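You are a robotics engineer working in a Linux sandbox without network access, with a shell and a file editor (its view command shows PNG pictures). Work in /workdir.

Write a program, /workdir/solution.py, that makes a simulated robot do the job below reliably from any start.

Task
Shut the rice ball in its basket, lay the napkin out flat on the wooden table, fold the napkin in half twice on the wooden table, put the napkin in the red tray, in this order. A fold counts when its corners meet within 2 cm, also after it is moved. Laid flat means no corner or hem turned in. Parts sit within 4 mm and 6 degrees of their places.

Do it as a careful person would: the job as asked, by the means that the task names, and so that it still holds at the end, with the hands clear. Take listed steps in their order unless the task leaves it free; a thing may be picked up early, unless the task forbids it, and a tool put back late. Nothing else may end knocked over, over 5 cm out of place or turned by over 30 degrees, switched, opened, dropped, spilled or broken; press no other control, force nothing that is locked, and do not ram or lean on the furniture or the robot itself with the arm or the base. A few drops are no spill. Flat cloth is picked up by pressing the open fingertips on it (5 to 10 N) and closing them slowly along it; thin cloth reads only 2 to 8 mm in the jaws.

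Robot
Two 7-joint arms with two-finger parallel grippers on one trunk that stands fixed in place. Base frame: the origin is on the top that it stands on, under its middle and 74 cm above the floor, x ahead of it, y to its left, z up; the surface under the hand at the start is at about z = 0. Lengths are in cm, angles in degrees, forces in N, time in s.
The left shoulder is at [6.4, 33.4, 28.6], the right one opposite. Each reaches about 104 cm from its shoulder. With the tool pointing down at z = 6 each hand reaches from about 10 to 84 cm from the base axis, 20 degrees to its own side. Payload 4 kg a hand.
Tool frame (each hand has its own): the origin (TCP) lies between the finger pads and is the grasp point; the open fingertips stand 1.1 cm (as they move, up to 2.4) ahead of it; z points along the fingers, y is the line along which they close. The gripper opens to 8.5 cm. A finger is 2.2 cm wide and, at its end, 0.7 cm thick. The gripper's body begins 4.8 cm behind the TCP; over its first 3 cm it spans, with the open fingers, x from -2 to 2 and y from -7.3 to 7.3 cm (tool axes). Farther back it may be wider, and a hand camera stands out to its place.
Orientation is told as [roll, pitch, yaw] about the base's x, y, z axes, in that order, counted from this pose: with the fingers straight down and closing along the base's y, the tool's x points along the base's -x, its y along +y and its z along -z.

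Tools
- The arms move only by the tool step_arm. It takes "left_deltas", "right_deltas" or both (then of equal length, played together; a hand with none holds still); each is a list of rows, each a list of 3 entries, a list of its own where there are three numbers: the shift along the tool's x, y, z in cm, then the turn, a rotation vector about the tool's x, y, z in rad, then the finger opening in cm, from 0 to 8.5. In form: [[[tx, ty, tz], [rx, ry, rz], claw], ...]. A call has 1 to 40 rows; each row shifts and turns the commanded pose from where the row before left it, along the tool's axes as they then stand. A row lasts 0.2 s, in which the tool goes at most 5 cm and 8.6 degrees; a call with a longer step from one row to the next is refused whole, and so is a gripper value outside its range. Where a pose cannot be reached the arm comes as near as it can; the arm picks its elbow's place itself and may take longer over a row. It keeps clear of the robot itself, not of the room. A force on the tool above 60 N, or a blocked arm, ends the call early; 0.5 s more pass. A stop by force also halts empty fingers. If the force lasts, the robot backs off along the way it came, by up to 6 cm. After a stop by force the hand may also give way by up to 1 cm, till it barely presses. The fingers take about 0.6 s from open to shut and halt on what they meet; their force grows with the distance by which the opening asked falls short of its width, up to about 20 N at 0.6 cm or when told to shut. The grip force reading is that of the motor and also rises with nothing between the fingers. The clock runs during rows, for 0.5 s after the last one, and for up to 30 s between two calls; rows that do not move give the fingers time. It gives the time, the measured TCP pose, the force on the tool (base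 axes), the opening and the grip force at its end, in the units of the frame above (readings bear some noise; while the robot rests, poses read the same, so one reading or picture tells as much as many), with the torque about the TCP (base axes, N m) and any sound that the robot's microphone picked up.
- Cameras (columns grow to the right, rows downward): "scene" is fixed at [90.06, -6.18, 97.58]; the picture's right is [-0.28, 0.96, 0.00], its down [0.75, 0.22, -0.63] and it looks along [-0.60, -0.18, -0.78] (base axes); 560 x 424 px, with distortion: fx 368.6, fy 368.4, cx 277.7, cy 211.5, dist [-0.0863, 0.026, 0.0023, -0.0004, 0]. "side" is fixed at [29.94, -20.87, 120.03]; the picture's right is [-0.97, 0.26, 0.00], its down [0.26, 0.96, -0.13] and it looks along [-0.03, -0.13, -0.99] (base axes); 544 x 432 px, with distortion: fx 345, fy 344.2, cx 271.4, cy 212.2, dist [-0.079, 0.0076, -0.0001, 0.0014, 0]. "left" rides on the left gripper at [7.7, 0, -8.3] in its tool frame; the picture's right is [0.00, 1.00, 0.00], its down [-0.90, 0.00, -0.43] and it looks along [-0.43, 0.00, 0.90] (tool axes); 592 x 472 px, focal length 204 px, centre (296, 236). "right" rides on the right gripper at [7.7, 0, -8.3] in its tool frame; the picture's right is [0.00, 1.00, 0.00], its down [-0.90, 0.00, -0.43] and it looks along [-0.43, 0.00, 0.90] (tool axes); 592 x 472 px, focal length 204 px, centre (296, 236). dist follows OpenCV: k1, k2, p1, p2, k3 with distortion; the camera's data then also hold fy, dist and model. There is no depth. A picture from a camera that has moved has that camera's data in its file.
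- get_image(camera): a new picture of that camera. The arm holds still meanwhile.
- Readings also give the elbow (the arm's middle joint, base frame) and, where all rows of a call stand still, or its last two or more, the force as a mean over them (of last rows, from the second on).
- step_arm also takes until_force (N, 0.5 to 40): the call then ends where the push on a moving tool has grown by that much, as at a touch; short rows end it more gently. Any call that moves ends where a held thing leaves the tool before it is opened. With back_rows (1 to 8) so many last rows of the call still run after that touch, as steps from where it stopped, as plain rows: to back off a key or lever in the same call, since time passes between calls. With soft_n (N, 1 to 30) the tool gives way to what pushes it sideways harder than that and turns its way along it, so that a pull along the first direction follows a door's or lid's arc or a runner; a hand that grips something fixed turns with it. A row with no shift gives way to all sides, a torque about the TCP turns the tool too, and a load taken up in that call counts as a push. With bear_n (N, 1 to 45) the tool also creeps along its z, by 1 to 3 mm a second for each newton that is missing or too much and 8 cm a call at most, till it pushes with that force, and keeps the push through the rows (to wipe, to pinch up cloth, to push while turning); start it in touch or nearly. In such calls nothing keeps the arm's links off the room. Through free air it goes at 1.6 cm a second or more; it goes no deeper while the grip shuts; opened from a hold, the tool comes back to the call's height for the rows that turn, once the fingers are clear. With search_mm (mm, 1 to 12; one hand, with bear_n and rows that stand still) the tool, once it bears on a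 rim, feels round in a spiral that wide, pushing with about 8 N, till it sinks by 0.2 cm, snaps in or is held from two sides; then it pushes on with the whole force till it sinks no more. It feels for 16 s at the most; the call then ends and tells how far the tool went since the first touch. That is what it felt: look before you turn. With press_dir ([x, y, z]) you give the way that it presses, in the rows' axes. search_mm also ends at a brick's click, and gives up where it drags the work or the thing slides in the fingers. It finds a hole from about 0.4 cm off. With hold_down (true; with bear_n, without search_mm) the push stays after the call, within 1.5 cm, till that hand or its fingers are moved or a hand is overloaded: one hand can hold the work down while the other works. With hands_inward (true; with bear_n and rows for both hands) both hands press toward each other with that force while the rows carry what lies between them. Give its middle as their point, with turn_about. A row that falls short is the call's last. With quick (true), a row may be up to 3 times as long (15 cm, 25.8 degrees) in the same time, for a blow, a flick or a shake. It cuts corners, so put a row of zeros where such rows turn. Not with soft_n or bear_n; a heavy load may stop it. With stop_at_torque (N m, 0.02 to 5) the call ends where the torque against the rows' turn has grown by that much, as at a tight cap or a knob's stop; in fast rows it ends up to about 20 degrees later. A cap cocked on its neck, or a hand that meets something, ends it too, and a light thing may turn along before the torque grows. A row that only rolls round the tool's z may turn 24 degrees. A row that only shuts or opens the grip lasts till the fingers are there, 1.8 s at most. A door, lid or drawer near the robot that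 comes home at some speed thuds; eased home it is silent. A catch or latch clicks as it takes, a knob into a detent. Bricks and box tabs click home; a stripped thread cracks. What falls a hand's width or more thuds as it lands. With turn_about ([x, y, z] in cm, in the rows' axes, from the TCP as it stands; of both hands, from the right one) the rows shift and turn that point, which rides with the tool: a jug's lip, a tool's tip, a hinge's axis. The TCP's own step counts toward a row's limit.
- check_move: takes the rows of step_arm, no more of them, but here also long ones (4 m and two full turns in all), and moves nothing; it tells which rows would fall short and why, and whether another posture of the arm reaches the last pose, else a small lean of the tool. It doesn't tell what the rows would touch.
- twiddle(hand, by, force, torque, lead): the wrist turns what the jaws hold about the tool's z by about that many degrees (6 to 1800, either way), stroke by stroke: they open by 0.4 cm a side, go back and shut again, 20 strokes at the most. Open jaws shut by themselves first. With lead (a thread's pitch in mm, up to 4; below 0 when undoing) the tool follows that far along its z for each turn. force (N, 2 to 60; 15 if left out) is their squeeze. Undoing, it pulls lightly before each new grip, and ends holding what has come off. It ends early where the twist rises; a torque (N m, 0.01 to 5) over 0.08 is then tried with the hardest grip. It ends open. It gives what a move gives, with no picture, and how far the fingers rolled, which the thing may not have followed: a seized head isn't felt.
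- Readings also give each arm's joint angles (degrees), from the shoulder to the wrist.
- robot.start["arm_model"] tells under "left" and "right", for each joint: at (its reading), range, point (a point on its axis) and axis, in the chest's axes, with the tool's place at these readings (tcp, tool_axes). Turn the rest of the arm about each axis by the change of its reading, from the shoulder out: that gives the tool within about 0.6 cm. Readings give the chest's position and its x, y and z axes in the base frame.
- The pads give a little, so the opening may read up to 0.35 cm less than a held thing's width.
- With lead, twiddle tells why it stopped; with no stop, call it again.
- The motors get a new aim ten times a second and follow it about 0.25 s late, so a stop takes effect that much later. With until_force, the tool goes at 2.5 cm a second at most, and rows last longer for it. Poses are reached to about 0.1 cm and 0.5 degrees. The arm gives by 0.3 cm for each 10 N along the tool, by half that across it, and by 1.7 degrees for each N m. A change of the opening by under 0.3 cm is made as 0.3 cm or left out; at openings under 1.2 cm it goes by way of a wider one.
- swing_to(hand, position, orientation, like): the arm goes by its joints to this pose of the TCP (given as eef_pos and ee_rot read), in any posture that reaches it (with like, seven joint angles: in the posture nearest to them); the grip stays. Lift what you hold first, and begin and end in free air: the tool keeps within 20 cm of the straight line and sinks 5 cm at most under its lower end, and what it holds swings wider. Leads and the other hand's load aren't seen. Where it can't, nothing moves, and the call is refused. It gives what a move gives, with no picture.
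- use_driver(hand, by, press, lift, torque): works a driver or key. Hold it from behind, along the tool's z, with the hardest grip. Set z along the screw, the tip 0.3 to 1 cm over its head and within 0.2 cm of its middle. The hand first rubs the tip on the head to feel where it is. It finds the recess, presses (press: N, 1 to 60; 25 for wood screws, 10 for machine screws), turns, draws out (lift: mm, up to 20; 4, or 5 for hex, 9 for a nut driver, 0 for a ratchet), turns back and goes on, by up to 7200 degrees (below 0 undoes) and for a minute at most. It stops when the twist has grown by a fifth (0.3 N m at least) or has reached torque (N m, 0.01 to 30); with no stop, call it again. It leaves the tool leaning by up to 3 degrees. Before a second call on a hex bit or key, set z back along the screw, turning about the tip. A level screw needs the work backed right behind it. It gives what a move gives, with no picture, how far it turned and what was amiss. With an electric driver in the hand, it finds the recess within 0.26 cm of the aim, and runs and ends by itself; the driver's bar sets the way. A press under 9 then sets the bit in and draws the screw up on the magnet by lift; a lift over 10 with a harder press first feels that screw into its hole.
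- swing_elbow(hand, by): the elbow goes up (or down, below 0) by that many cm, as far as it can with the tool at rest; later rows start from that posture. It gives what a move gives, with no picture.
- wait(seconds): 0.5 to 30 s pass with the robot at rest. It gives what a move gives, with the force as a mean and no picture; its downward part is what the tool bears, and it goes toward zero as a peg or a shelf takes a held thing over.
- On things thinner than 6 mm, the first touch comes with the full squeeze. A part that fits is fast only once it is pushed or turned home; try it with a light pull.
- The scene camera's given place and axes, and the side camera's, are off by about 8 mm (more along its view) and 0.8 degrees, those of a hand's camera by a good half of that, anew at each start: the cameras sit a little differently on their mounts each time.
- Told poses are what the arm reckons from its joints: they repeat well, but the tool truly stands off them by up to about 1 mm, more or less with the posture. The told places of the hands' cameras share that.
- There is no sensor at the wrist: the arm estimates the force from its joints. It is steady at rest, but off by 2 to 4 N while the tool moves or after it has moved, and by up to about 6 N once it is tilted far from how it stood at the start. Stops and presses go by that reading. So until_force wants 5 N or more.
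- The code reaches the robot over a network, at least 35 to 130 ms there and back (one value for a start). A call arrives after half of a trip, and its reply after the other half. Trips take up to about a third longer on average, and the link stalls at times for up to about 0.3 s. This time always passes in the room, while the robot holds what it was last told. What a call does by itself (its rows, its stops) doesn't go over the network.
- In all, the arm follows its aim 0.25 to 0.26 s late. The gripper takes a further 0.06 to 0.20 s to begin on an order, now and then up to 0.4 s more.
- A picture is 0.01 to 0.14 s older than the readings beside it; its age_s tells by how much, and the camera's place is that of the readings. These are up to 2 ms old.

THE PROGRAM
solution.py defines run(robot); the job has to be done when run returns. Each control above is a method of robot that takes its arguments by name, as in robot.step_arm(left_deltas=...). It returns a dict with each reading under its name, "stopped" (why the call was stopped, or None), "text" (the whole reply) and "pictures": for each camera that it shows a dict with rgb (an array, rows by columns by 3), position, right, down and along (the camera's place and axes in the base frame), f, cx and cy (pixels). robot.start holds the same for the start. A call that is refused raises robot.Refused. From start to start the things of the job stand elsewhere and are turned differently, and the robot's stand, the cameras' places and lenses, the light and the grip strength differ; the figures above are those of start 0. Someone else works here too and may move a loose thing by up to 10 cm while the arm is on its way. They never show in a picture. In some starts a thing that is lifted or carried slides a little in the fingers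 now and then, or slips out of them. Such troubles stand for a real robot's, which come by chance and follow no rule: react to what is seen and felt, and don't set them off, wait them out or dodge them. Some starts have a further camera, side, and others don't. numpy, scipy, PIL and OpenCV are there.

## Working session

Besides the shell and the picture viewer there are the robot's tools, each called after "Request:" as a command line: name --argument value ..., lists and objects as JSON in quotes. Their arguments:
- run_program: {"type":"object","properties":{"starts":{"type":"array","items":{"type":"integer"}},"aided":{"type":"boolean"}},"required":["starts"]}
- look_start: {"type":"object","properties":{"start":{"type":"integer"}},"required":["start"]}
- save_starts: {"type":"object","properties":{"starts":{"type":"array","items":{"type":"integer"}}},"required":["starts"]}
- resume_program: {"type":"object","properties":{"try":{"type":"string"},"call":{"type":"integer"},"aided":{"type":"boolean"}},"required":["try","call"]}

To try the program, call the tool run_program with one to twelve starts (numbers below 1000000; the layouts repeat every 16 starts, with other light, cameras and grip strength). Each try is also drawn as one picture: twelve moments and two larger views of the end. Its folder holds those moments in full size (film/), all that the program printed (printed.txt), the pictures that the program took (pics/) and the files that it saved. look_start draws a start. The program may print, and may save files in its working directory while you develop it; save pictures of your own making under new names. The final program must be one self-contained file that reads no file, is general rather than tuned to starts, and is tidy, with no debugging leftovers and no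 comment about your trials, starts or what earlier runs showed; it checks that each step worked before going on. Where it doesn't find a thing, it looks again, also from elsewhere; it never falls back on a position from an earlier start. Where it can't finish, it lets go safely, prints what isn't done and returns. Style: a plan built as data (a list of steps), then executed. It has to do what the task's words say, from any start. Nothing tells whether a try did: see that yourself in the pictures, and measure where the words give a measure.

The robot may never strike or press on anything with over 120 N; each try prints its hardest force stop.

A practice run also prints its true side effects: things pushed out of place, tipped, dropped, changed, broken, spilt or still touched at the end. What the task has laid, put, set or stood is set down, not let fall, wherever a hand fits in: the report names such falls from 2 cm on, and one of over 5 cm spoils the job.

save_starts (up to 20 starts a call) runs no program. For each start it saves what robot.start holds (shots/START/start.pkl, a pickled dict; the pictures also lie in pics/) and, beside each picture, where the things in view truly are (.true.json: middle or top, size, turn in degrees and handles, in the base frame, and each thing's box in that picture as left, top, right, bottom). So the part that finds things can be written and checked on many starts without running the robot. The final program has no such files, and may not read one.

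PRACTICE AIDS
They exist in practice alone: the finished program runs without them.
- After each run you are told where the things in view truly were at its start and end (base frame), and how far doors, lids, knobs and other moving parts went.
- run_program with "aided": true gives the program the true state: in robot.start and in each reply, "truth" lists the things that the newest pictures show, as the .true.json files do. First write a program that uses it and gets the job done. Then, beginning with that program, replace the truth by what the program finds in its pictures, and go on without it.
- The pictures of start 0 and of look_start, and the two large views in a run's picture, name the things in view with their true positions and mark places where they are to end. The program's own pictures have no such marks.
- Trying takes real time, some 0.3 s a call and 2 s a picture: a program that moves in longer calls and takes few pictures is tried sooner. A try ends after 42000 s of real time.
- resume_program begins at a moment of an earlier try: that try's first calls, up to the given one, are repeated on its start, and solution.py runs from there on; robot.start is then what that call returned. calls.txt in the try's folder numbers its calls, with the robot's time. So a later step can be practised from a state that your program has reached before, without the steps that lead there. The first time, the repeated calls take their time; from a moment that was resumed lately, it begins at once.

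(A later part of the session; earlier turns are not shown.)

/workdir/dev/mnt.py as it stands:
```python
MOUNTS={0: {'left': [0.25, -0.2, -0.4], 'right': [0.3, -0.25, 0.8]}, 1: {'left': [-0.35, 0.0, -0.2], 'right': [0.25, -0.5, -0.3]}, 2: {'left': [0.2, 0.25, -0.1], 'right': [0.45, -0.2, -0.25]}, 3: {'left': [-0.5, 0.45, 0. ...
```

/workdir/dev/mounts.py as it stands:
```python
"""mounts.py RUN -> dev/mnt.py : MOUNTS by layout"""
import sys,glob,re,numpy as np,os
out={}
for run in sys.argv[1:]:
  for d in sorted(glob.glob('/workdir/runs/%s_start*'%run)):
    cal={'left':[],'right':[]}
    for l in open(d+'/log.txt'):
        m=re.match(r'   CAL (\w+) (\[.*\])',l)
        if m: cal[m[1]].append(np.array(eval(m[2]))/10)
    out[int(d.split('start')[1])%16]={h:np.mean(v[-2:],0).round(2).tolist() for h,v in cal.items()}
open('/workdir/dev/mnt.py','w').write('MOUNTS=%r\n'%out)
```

Request:
run_program --starts '[160,161,162,163,164,165,166,167,168,169,170,171]' --aided true

```text
start 160: the program ran to its end; ended at 634 s after 299 calls; force stops 0; side effects: none; picture: runs/071_start160/film.png
truly, at the start (base frame, cm): rice basket middle [42.8, -52.2, 4.0], turned 108.0 degrees; sticky rice ball middle [53.8, -67.6, 2.8], turned 100.0 degrees; woven lid middle [36.8, -77.9, 3.7], turned -43.0 degrees; napkin middle [16.2, -72.6, 1.8], its own corners [[19.8, -67.7, 0.1], [25.6, -76.9, 1.8], [16.2, -82.4, 0.1], [0.8, -65.4, 0.2]], 35% lying open; wooden table top [16.5, -22.5, 0.0], turned -90.0 degrees; rice tray top [35.7, 5.5, 0.4], turned 95.0 degrees; red tray middle [35.7, 5.5, 1.0], turned 95.0 degrees; rice board middle [45.1, -74.0, 0.5], turned 78.0 degrees
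truly, at the end (base frame, cm): rice basket middle [42.8, -52.3, 4.0], turned 108.0 degrees; sticky rice ball middle [42.2, -52.4, 5.6], turned 96.0 degrees; woven lid middle [42.9, -52.4, 7.6], turned -40.0 degrees; napkin middle [37.0, 5.6, 0.9], its own corners [[44.7, 14.2, 0.8], [44.8, 14.1, 0.7], [44.2, 14.3, 0.6], [43.6, 14.3, 0.5]], 25% lying open; wooden table top [16.5, -22.5, 0.0], turned -90.0 degrees; rice tray top [35.4, 5.6, 0.4], turned 95.0 degrees; red tray middle [35.4, 5.6, 1.0], turned 95.0 degrees
Done.

start 161: the program ran to its end; ended at 923 s after 439 calls; force stops 0; side effects: none; picture: runs/071_start161/film.png
truly, at the start (base frame, cm): rice basket middle [45.5, -45.8, 4.0], turned -148.0 degrees; sticky rice ball middle [55.3, -66.9, 2.2], turned -6.0 degrees; woven lid middle [43.1, -77.4, 3.6], turned -57.0 degrees; napkin middle [18.8, -71.6, 1.8], its own corners [[21.5, -67.8, 0.1], [28.7, -72.0, 2.2], [21.7, -83.9, 0.1], [6.1, -66.1, 0.1]], 37% lying open; wooden table top [16.5, -17.5, 0.0], turned -90.0 degrees; rice tray top [38.3, 9.1, 0.4], turned 78.0 degrees; rice board middle [47.2, -65.7, 0.5], turned 82.0 degrees; red tray middle [38.3, 9.1, 1.0], turned 78.0 degrees; salad leaflet middle [11.1, -114.0, 13.3], turned 90.0 degrees
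truly, at the end (base frame, cm): rice basket middle [45.6, -45.7, 4.0], turned -148.0 degrees; sticky rice ball middle [45.5, -45.5, 5.6], turned -8.0 degrees; woven lid middle [45.5, -45.6, 7.6], turned -57.0 degrees; napkin middle [39.5, 10.2, 0.8], its own corners [[48.0, 17.7, 0.5], [48.9, 17.0, 2.2], [48.9, 16.6, 1.3], [48.8, 17.2, 1.6]], 25% lying open; wooden table top [16.5, -17.5, 0.0], turned -90.0 degrees; rice tray top [38.3, 9.7, 0.4], turned 77.0 degrees; red tray middle [38.3, 9.7, 1.0], turned 77.0 degrees; rice board middle [47.2, -65.7, 0.5], turned 82.0 degrees
Done.

start 162: the program ran to its end; ended at 681 s after 326 calls; force stops 0; side effects: none; picture: runs/071_start162/film.png
truly, at the start (base frame, cm): rice basket middle [43.6, -55.7, 4.0], turned 107.0 degrees; sticky rice ball middle [36.9, -66.2, 2.2], turned 1.0 degrees; woven lid middle [37.5, -85.1, 3.6], turned 150.0 degrees; napkin middle [15.5, -86.2, 1.7], its own corners [[20.6, -82.9, 0.1], [25.5, -90.4, 0.8], [16.0, -95.5, 0.1], [3.2, -81.4, 0.1]], 33% lying open; wooden table top [16.5, -27.5, 0.0], turned -90.0 degrees; rice tray top [37.8, -6.6, 0.4], turned 113.0 degrees; red tray middle [37.8, -6.6, 1.0], turned 113.0 degrees
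truly, at the end (base frame, cm): rice basket middle [43.8, -55.6, 4.0], turned 108.0 degrees; sticky rice ball middle [43.9, -55.5, 5.6], turned 2.0 degrees; woven lid middle [43.7, -55.6, 7.6], turned 145.0 degrees; napkin middle [39.0, -6.0, 0.7], its own corners [[43.0, 5.0, 1.4], [42.0, 5.7, 1.3], [41.6, 5.3, 1.7], [43.0, 5.1, 1.1]], 26% lying open; wooden table top [16.5, -27.5, 0.0], turned -90.0 degrees; rice tray top [37.6, -6.4, 0.4], turned 113.0 degrees; red tray middle [37.6, -6.4, 1.0], turned 113.0 degrees
Done.

start 163: the program ran to its end; ended at 457 s after 233 calls; force stops 0; side effects: none; picture: runs/071_start163/film.png
truly, at the start (base frame, cm): rice basket middle [45.6, -49.8, 4.0], turned -93.0 degrees; sticky rice ball middle [44.6, -64.0, 3.2], turned -109.0 degrees; woven lid middle [38.7, -77.8, 3.9], turned 124.0 degrees; napkin middle [20.2, -77.7, 1.7], its own corners [[24.9, -76.5, 0.1], [29.3, -81.7, 1.8], [21.9, -93.3, 0.1], [5.9, -72.1, 0.1]], 34% lying open; wooden table top [16.5, -22.5, 0.0], turned -90.0 degrees; rice tray top [35.6, 5.2, 0.4], turned 79.0 degrees; rice board middle [41.5, -69.5, 0.5], turned 90.0 degrees; red tray middle [35.6, 5.2, 1.0], turned 79.0 degrees
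truly, at the end (base frame, cm): rice basket middle [45.6, -49.8, 4.0], turned -93.0 degrees; sticky rice ball middle [45.5, -49.7, 5.6], turned -115.0 degrees; woven lid middle [45.6, -49.7, 7.6], turned 122.0 degrees; napkin middle [36.3, 4.4, 0.7], its own corners [[45.5, 12.0, 0.7], [46.2, 11.3, 0.6], [46.2, 11.2, 0.5], [45.6, 11.8, 0.8]], 26% lying open; wooden table top [16.5, -22.5, 0.0], turned -90.0 degrees; rice tray top [35.5, 5.3, 0.4], turned 78.0 degrees; red tray middle [35.5, 5.3, 1.0], turned 78.0 degrees; rice board middle [41.5, -69.5, 0.5], turned 90.0 degrees
Done.

start 164: the program ran to its end; ended at 583 s after 282 calls; force stops 0; side effects: none; picture: runs/071_start164/film.png
truly, at the start (base frame, cm): rice basket middle [45.1, -48.1, 4.0], turned -150.0 degrees; sticky rice ball middle [50.7, -67.6, 3.2], turned 161.0 degrees; woven lid middle [36.2, -75.2, 3.6], turned -65.0 degrees; napkin middle [14.9, -74.9, 1.8], its own corners [[19.9, -73.4, 0.1], [23.1, -81.4, 1.1], [11.8, -81.0, 0.1], [7.8, -62.1, 0.1]], 28% lying open; wooden table top [16.5, -22.5, 0.0], turned -90.0 degrees; rice tray top [36.0, -0.3, 0.4], turned 78.0 degrees; red tray middle [36.0, -0.3, 1.0], turned 78.0 degrees; rice board middle [46.0, -71.7, 0.5], turned 74.0 degrees
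truly, at the end (base frame, cm): rice basket middle [45.8, -47.8, 4.0], turned -149.0 degrees; sticky rice ball middle [45.9, -47.8, 5.6], turned 161.0 degrees; woven lid middle [45.9, -47.8, 7.6], turned -66.0 degrees; napkin middle [36.8, -0.7, 0.6], its own corners [[47.0, 6.1, 0.5], [47.1, 6.1, 0.5], [46.1, 6.4, 1.1], [44.4, 5.1, 0.8]], 26% lying open; wooden table top [16.5, -22.5, 0.0], turned -90.0 degrees; rice tray top [35.6, -0.1, 0.4], turned 79.0 degrees; red tray middle [35.6, -0.1, 1.0], turned 79.0 degrees; rice board middle [46.0, -71.7, 0.5], turned 74.0 degrees
Done.

start 165: the program ran to its end; ended at 489 s after 235 calls; force stops 0; side effects: none; picture: runs/071_start165/film.png
truly, at the start (base frame, cm): rice basket middle [50.1, -52.0, 4.0], turned 79.0 degrees; sticky rice ball middle [44.7, -42.6, 2.2], turned 94.0 degrees; woven lid middle [44.7, -75.7, 4.0], turned -74.0 degrees; napkin middle [19.8, -77.2, 1.8], its own corners [[23.5, -72.8, 0.1], [30.3, -80.8, 1.0], [21.9, -85.2, 0.1], [5.3, -68.8, 0.1]], 34% lying open; wooden table top [16.5, -22.5, 0.0], turned -90.0 degrees; rice tray top [33.1, 2.3, 0.4], turned 67.0 degrees; red tray middle [33.1, 2.3, 1.0], turned 67.0 degrees; rice board middle [43.1, -69.9, 0.5], turned 85.0 degrees
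truly, at the end (base frame, cm): rice basket middle [50.2, -52.1, 4.0], turned 79.0 degrees; sticky rice ball middle [50.2, -52.0, 5.6], turned 95.0 degrees; woven lid middle [50.2, -52.2, 7.6], turned -74.0 degrees; napkin middle [34.0, 1.2, 0.7], its own corners [[44.6, 6.2, 0.5], [44.8, 6.8, 0.6], [44.6, 6.9, 1.0], [45.2, 5.8, 0.5]], 26% lying open; wooden table top [16.5, -22.5, 0.0], turned -90.0 degrees; rice tray top [33.1, 2.4, 0.4], turned 67.0 degrees; red tray middle [33.1, 2.4, 1.0], turned 67.0 degrees; rice board middle [43.1, -70.0, 0.5], turned 85.0 degrees
Done.

start 166: the program ran to its end; ended at 503 s after 241 calls; force stops 0; side effects: none; picture: runs/071_start166/film.png
truly, at the start (base frame, cm): rice basket middle [46.8, -57.5, 4.0], turned 9.0 degrees; sticky rice ball middle [45.7, -91.1, 2.7], turned 2.0 degrees; woven lid middle [34.7, -87.6, 3.5], turned 172.0 degrees; napkin middle [17.7, -86.9, 1.8], its own corners [[21.8, -85.5, 0.1], [27.7, -91.3, 1.3], [16.7, -94.3, 0.1], [7.3, -73.9, 0.1]], 34% lying open; wooden table top [16.5, -27.5, 0.0], turned -90.0 degrees; rice tray top [37.0, -2.8, 0.4], turned 107.0 degrees; red tray middle [37.0, -2.8, 1.0], turned 107.0 degrees
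truly, at the end (base frame, cm): rice basket middle [46.7, -57.4, 4.0], turned 9.0 degrees; sticky rice ball middle [46.3, -56.5, 5.6], turned 4.0 degrees; woven lid middle [46.7, -57.5, 7.6], turned 170.0 degrees; napkin middle [37.9, -1.8, 0.6], its own corners [[42.4, 8.5, 0.8], [43.3, 9.2, 0.5], [42.9, 8.6, 0.5], [42.6, 8.9, 0.9]], 26% lying open; wooden table top [16.5, -27.5, 0.0], turned -90.0 degrees; rice tray top [36.9, -2.8, 0.4], turned 106.0 degrees; red tray middle [36.9, -2.8, 1.0], turned 106.0 degrees
Done.

start 167: the program ran to its end; ended at 699 s after 336 calls; force stops 0; side effects: none; picture: runs/071_start167/film.png
truly, at the start (base frame, cm): rice basket middle [46.9, -50.3, 4.0], turned -159.0 degrees; sticky rice ball middle [43.5, -64.8, 3.2], turned -84.0 degrees; woven lid middle [37.4, -82.7, 3.6], turned 156.0 degrees; napkin middle [11.8, -75.6, 1.5], its own corners [[15.7, -74.7, 0.1], [19.5, -83.1, 0.9], [7.5, -87.1, 0.1], [5.0, -62.4, 0.1]], 31% lying open; wooden table top [16.5, -22.5, 0.0], turned -90.0 degrees; rice tray top [33.0, 5.8, 0.4], turned 71.0 degrees; red tray middle [33.0, 5.8, 1.0], turned 71.0 degrees; rice board middle [44.2, -73.2, 0.5], turned 76.0 degrees
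truly, at the end (base frame, cm): rice basket middle [46.7, -50.2, 4.0], turned -159.0 degrees; sticky rice ball middle [46.4, -50.2, 5.6], turned -84.0 degrees; woven lid middle [46.6, -50.1, 7.6], turned 154.0 degrees; napkin middle [33.2, 5.2, 1.1], its own corners [[43.3, 11.6, 3.0], [43.2, 12.4, 1.5], [44.0, 12.2, 1.7], [29.1, 0.4, 3.3]], 25% lying open; wooden table top [16.5, -22.5, 0.0], turned -90.0 degrees; rice tray top [32.9, 5.9, 0.4], turned 72.0 degrees; red tray middle [32.9, 5.9, 1.0], turned 72.0 degrees; rice board middle [44.2, -73.2, 0.5], turned 76.0 degrees
Done.

start 168: the program ran to its end; ended at 529 s after 265 calls; force stops 0; side effects: rice ball broken; picture: runs/071_start168/film.png
truly, at the start (base frame, cm): rice basket middle [43.1, -49.0, 4.0], turned 123.0 degrees; sticky rice ball middle [48.7, -63.7, 3.2], turned 20.0 degrees; woven lid middle [40.3, -83.8, 3.6], turned 51.0 degrees; napkin middle [21.2, -77.9, 1.6], its own corners [[25.7, -77.8, 0.1], [26.8, -87.9, 1.8], [17.1, -89.8, 0.1], [12.7, -62.8, 0.3]], 36% lying open; wooden table top [16.5, -22.5, 0.0], turned -90.0 degrees; rice tray top [35.8, 3.8, 0.4], turned 58.0 degrees; red tray middle [35.8, 3.8, 1.0], turned 58.0 degrees; rice board middle [43.4, -70.3, 0.5], turned 82.0 degrees
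truly, at the end (base frame, cm): rice basket middle [43.1, -49.0, 4.0], turned 123.0 degrees; sticky rice ball middle [43.1, -49.0, 5.6], turned 22.0 degrees; woven lid middle [43.0, -49.1, 7.6], turned 50.0 degrees; napkin middle [36.3, 4.0, 0.7], its own corners [[46.9, 7.0, 1.3], [47.4, 6.8, 1.3], [47.9, 6.6, 0.6], [48.1, 6.7, 0.5]], 26% lying open; wooden table top [16.5, -22.5, 0.0], turned -90.0 degrees; rice tray top [35.4, 4.3, 0.4], turned 58.0 degrees; red tray middle [35.4, 4.3, 1.0], turned 58.0 degrees; rice board middle [43.3, -70.3, 0.5], turned 82.0 degrees
Done.

start 169: the program ran to its end; ended at 513 s after 249 calls; force stops 1, the hardest at 60 N; side effects: none; picture: runs/071_start169/film.png
truly, at the start (base frame, cm): rice basket middle [47.6, -50.3, 4.0], turned 71.0 degrees; sticky rice ball middle [34.3, -62.6, 2.8], turned 140.0 degrees; woven lid middle [42.9, -81.6, 3.7], turned -61.0 degrees; napkin middle [22.9, -78.9, 1.9], its own corners [[25.2, -76.0, 0.1], [30.4, -81.4, 0.1], [21.3, -89.6, 0.1], [10.5, -69.2, 0.1]], 33% lying open; wooden table top [16.5, -22.5, 0.0], turned -90.0 degrees; rice tray top [39.4, 4.1, 0.4], turned 102.0 degrees; red tray middle [39.4, 4.1, 1.0], turned 102.0 degrees; rice board middle [41.2, -69.9, 0.5], turned 90.0 degrees
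truly, at the end (base frame, cm): rice basket middle [47.7, -50.5, 4.0], turned 71.0 degrees; sticky rice ball middle [48.5, -50.8, 5.6], turned 143.0 degrees; woven lid middle [47.8, -50.6, 7.6], turned -62.0 degrees; napkin middle [40.3, 4.6, 0.8], its own corners [[45.4, 14.7, 1.0], [46.0, 15.3, 0.8], [46.3, 13.9, 0.6], [46.8, 13.6, 0.5]], 26% lying open; wooden table top [16.5, -22.5, 0.0], turned -90.0 degrees; rice tray top [39.1, 4.1, 0.4], turned 102.0 degrees; red tray middle [39.1, 4.1, 1.0], turned 102.0 degrees; rice board middle [41.2, -69.8, 0.5], turned 90.0 degrees
Done.

start 170: the program ran to its end; ended at 506 s after 246 calls; force stops 1, the hardest at 60 N; side effects: none; picture: runs/071_start170/film.png
truly, at the start (base frame, cm): rice basket middle [46.6, -53.7, 4.0], turned -172.0 degrees; sticky rice ball middle [38.7, -68.2, 2.3], turned -171.0 degrees; woven lid middle [38.1, -87.2, 3.6], turned -131.0 degrees; napkin middle [19.4, -83.9, 1.7], its own corners [[22.5, -81.3, 0.1], [30.0, -86.2, 1.6], [20.4, -93.1, 0.1], [5.0, -76.0, 0.1]], 32% lying open; wooden table top [16.5, -27.5, 0.0], turned -90.0 degrees; rice tray top [39.9, -0.4, 0.4], turned 92.0 degrees; red tray middle [39.9, -0.4, 1.0], turned 92.0 degrees; rice board middle [45.1, -75.5, 0.5], turned 78.0 degrees
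truly, at the end (base frame, cm): rice basket middle [46.5, -53.7, 4.0], turned -172.0 degrees; sticky rice ball middle [46.3, -53.9, 5.6], turned -171.0 degrees; woven lid middle [46.5, -53.7, 7.6], turned -132.0 degrees; napkin middle [41.3, 0.4, 0.9], its own corners [[47.7, 8.9, 0.5], [48.9, 9.2, 1.0], [48.9, 9.0, 1.0], [48.9, 8.8, 1.1]], 25% lying open; wooden table top [16.5, -27.5, 0.0], turned -90.0 degrees; rice tray top [39.2, -0.2, 0.4], turned 93.0 degrees; red tray middle [39.2, -0.2, 1.0], turned 93.0 degrees
Done.

start 171: the program ran to its end; ended at 515 s after 253 calls; force stops 0; side effects: none; picture: runs/071_start171/film.png
truly, at the start (base frame, cm): rice basket middle [43.1, -51.7, 4.0], turned 162.0 degrees; sticky rice ball middle [46.4, -71.5, 2.2], turned 29.0 degrees; woven lid middle [33.0, -87.1, 3.6], turned -70.0 degrees; napkin middle [10.0, -80.6, 1.8], its own corners [[14.1, -78.3, 0.1], [18.7, -86.1, 0.8], [10.6, -91.1, 0.1], [-2.4, -70.8, 0.1]], 28% lying open; wooden table top [11.5, -27.5, 0.0], turned -90.0 degrees; rice tray top [31.5, -5.9, 0.4], turned 81.0 degrees; red tray middle [31.5, -5.9, 1.0], turned 81.0 degrees
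truly, at the end (base frame, cm): rice basket middle [43.1, -51.6, 4.0], turned 162.0 degrees; sticky rice ball middle [43.1, -51.8, 5.6], turned 32.0 degrees; woven lid middle [43.0, -51.6, 7.6], turned -71.0 degrees; napkin middle [32.3, -6.4, 0.9], its own corners [[41.4, 0.8, 0.5], [41.0, 1.5, 0.6], [40.5, 1.2, 0.8], [41.1, 1.0, 0.5]], 25% lying open; wooden table top [11.5, -27.5, 0.0], turned -90.0 degrees; rice tray top [31.3, -6.1, 0.4], turned 81.0 degrees; red tray middle [31.3, -6.1, 1.0], turned 81.0 degrees
Done.
```

```bash
cd /workdir; cp -r src v/src_071; python3 dev/mounts.py 069 071; for s in 160 161 162 163 164 165 166 167 168 169 170 171; do echo -n "$s: "; grep -E "^STEP|^   ST " runs/071_start$s/log.txt | awk '/^STEP/{printf "%s%s@%s ", substr($2,1,7), ($3=="True"?"":"!"), $6} /ST /{printf "[%s %s] ", $2,$3}' | sed 's/look_ab@[0-9]* //; s/clear_t@[0-9]* //; s/make_ro@[0-9]* //'; echo; done
```

```text
160: put_bal@40 shut_ba@55 lay_out!@110 lay_out!@128 lay_out!@152 lay_out@186 [strip 35.4/35.4] fold_on@206 slide_t@213 [slid 34.1/33.8] [down 2.4/1.0] [free 0.9/0.6] fold_ag@236 check_f@240 [shoved 0.7/0.6] [shoved 0.7/0.6] turn_to@254 bring_t@265 [slid 0.7/0.6] [hung 0.5/0.2] [down 0.6/0.6] [free 1.2/1.1] [tray 1.2/1.1] put_in_@284 return_@298 
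161: put_bal@38 shut_ba@53 lay_out!@108 lay_out@133 [strip 35.7/35.7] fold_on@155 slide_t!@183 lay_out!@214 lay_out!@244 lay_out!@261 lay_out!@278 lay_out@326 [strip 35.6/35.6] fold_on@346 slide_t@353 [slid 35.2/35.2] [down 3.9/3.1] [free 1.9/1.9] fold_ag@376 check_f@380 [shoved 1.8/1.8] [shoved 1.8/1.7] turn_to@394 bring_t@405 [slid 1.8/1.7] [hung 1.2/1.2] [down 1.1/0.9] [free 2.1/1.6] [tray 2.1/1.6] put_in_@424 return_@438 
162: put_bal@40 shut_ba!@44 shut_ba@61 lay_out!@137 lay_out!@171 lay_out@206 [strip 35.7/35.7] fold_on@226 slide_t@240 [slid 35.0/34.9] [down 2.0/1.1] [free 1.9/1.9] fold_ag@263 check_f@268 [shoved 1.8/1.7] [shoved 1.9/1.8] turn_to@283 bring_t@294 [slid 1.9/1.8] [hung 2.5/2.0] [down 2.3/2.2] [free 1.6/1.5] [tray 1.6/1.5] put_in_@313 return_@325 
163: put_bal@39 shut_ba@55 lay_out@116 [strip 35.4/35.4] fold_on@139 slide_t@146 [slid 35.2/35.2] [down 2.9/1.8] [free 1.4/1.2] fold_ag@169 check_f@173 [shoved 1.2/1.0] [shoved 1.7/0.9] turn_to@188 bring_t@199 [slid 1.7/0.9] [hung 1.2/1.0] [down 1.1/1.0] [free 1.0/1.0] [tray 1.0/1.0] put_in_@218 return_@232 
164: put_bal@38 shut_ba@55 lay_out!@134 lay_out@160 [strip 35.5/35.5] fold_on@182 slide_t@196 [slid 35.4/35.4] [down 3.4/3.2] [free 2.5/2.5] fold_ag@219 check_f@223 [shoved 2.6/2.6] [shoved 2.5/2.1] turn_to@237 bring_t@248 [slid 2.5/2.1] [hung 2.4/0.8] [down 2.3/1.8] [free 2.9/2.8] [tray 2.9/2.8] put_in_@267 return_@281 
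165: put_bal@35 shut_ba@54 lay_out@119 [strip 35.9/35.9] fold_on@141 slide_t@148 [slid 35.8/35.8] [down 3.1/1.1] [free 1.2/1.1] fold_ag@171 check_f@175 [shoved 1.0/0.9] [shoved 1.1/0.9] turn_to@190 bring_t@201 [slid 1.1/0.9] [hung 1.2/1.2] [down 1.0/0.8] [free 1.2/1.1] [tray 1.2/1.1] put_in_@220 return_@234 
166: put_bal@39 shut_ba@54 lay_out@121 [strip 35.9/35.9] fold_on@143 slide_t@157 [slid 35.4/35.4] [down 3.7/2.5] [free 0.9/0.9] fold_ag@180 check_f@184 [shoved 0.9/0.9] [shoved 1.6/0.9] turn_to@198 bring_t@209 [slid 1.6/0.9] [hung 0.9/0.5] [down 0.9/0.7] [free 1.2/1.1] [tray 1.2/1.1] put_in_@228 return_@240 
167: put_bal@40 shut_ba@55 lay_out!@83 lay_out!@124 lay_out!@162 lay_out!@184 lay_out@216 [strip 36.0/36.0] fold_on@238 slide_t@252 [slid 35.8/35.8] [down 16.7/16.6] [free 17.0/17.0] fold_ag@275 check_f@279 [shoved 17.1/17.1] [shoved 17.1/17.1] turn_to@294 bring_t@305 [slid 17.1/17.1] [hung 19.6/16.3] [down 18.4/18.4] [free 19.1/19.0] [tray 19.1/19.0] put_in_@323 return_@335 
168: put_bal!@32 put_bal!@45 put_bal@68 shut_ba@84 lay_out@150 [strip 35.2/35.2] fold_on@172 slide_t@179 [slid 34.0/34.0] [down 3.4/2.8] [free 1.5/1.2] fold_ag@202 check_f@206 [shoved 1.5/1.1] [shoved 1.5/1.1] turn_to@220 bring_t@231 [slid 1.5/1.1] [hung 0.9/0.4] [down 0.8/0.7] [free 1.4/1.2] [tray 1.4/1.2] put_in_@250 return_@264 
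169: put_bal@39 shut_ba@54 lay_out@120 [strip 35.7/35.7] fold_on@142 slide_t@165 [slid 34.8/34.8] [down 2.8/1.0] [free 1.8/1.6] fold_ag@188 check_f@192 [shoved 1.8/1.6] [shoved 1.8/1.6] turn_to@206 bring_t@217 [slid 1.8/1.6] [hung 1.9/1.9] [down 1.7/1.3] [free 1.8/1.7] [tray 1.8/1.7] put_in_@236 return_@248 
170: put_bal@39 shut_ba@54 lay_out@118 [strip 35.6/35.6] fold_on@140 slide_t@161 [slid 34.9/34.9] [down 3.1/1.5] [free 0.7/0.7] fold_ag@184 check_f@189 [shoved 0.6/0.5] [shoved 1.5/1.0] turn_to@203 bring_t@214 [slid 1.5/1.0] [hung 0.6/0.4] [down 0.8/0.7] [free 1.5/1.3] [tray 1.5/1.3] put_in_!@233 return_@245 
171: put_bal@41 shut_ba@57 lay_out@130 [strip 35.6/35.6] fold_on@152 slide_t@168 [slid 35.3/35.3] [down 3.1/1.6] [free 1.4/1.4] fold_ag@191 check_f@195 [shoved 1.1/1.1] [shoved 1.1/1.0] turn_to@209 bring_t@220 [slid 1.1/1.0] [hung 1.7/1.0] [down 1.3/1.3] [free 1.0/0.9] [tray 1.0/0.9] put_in_@238 return_@252 
```

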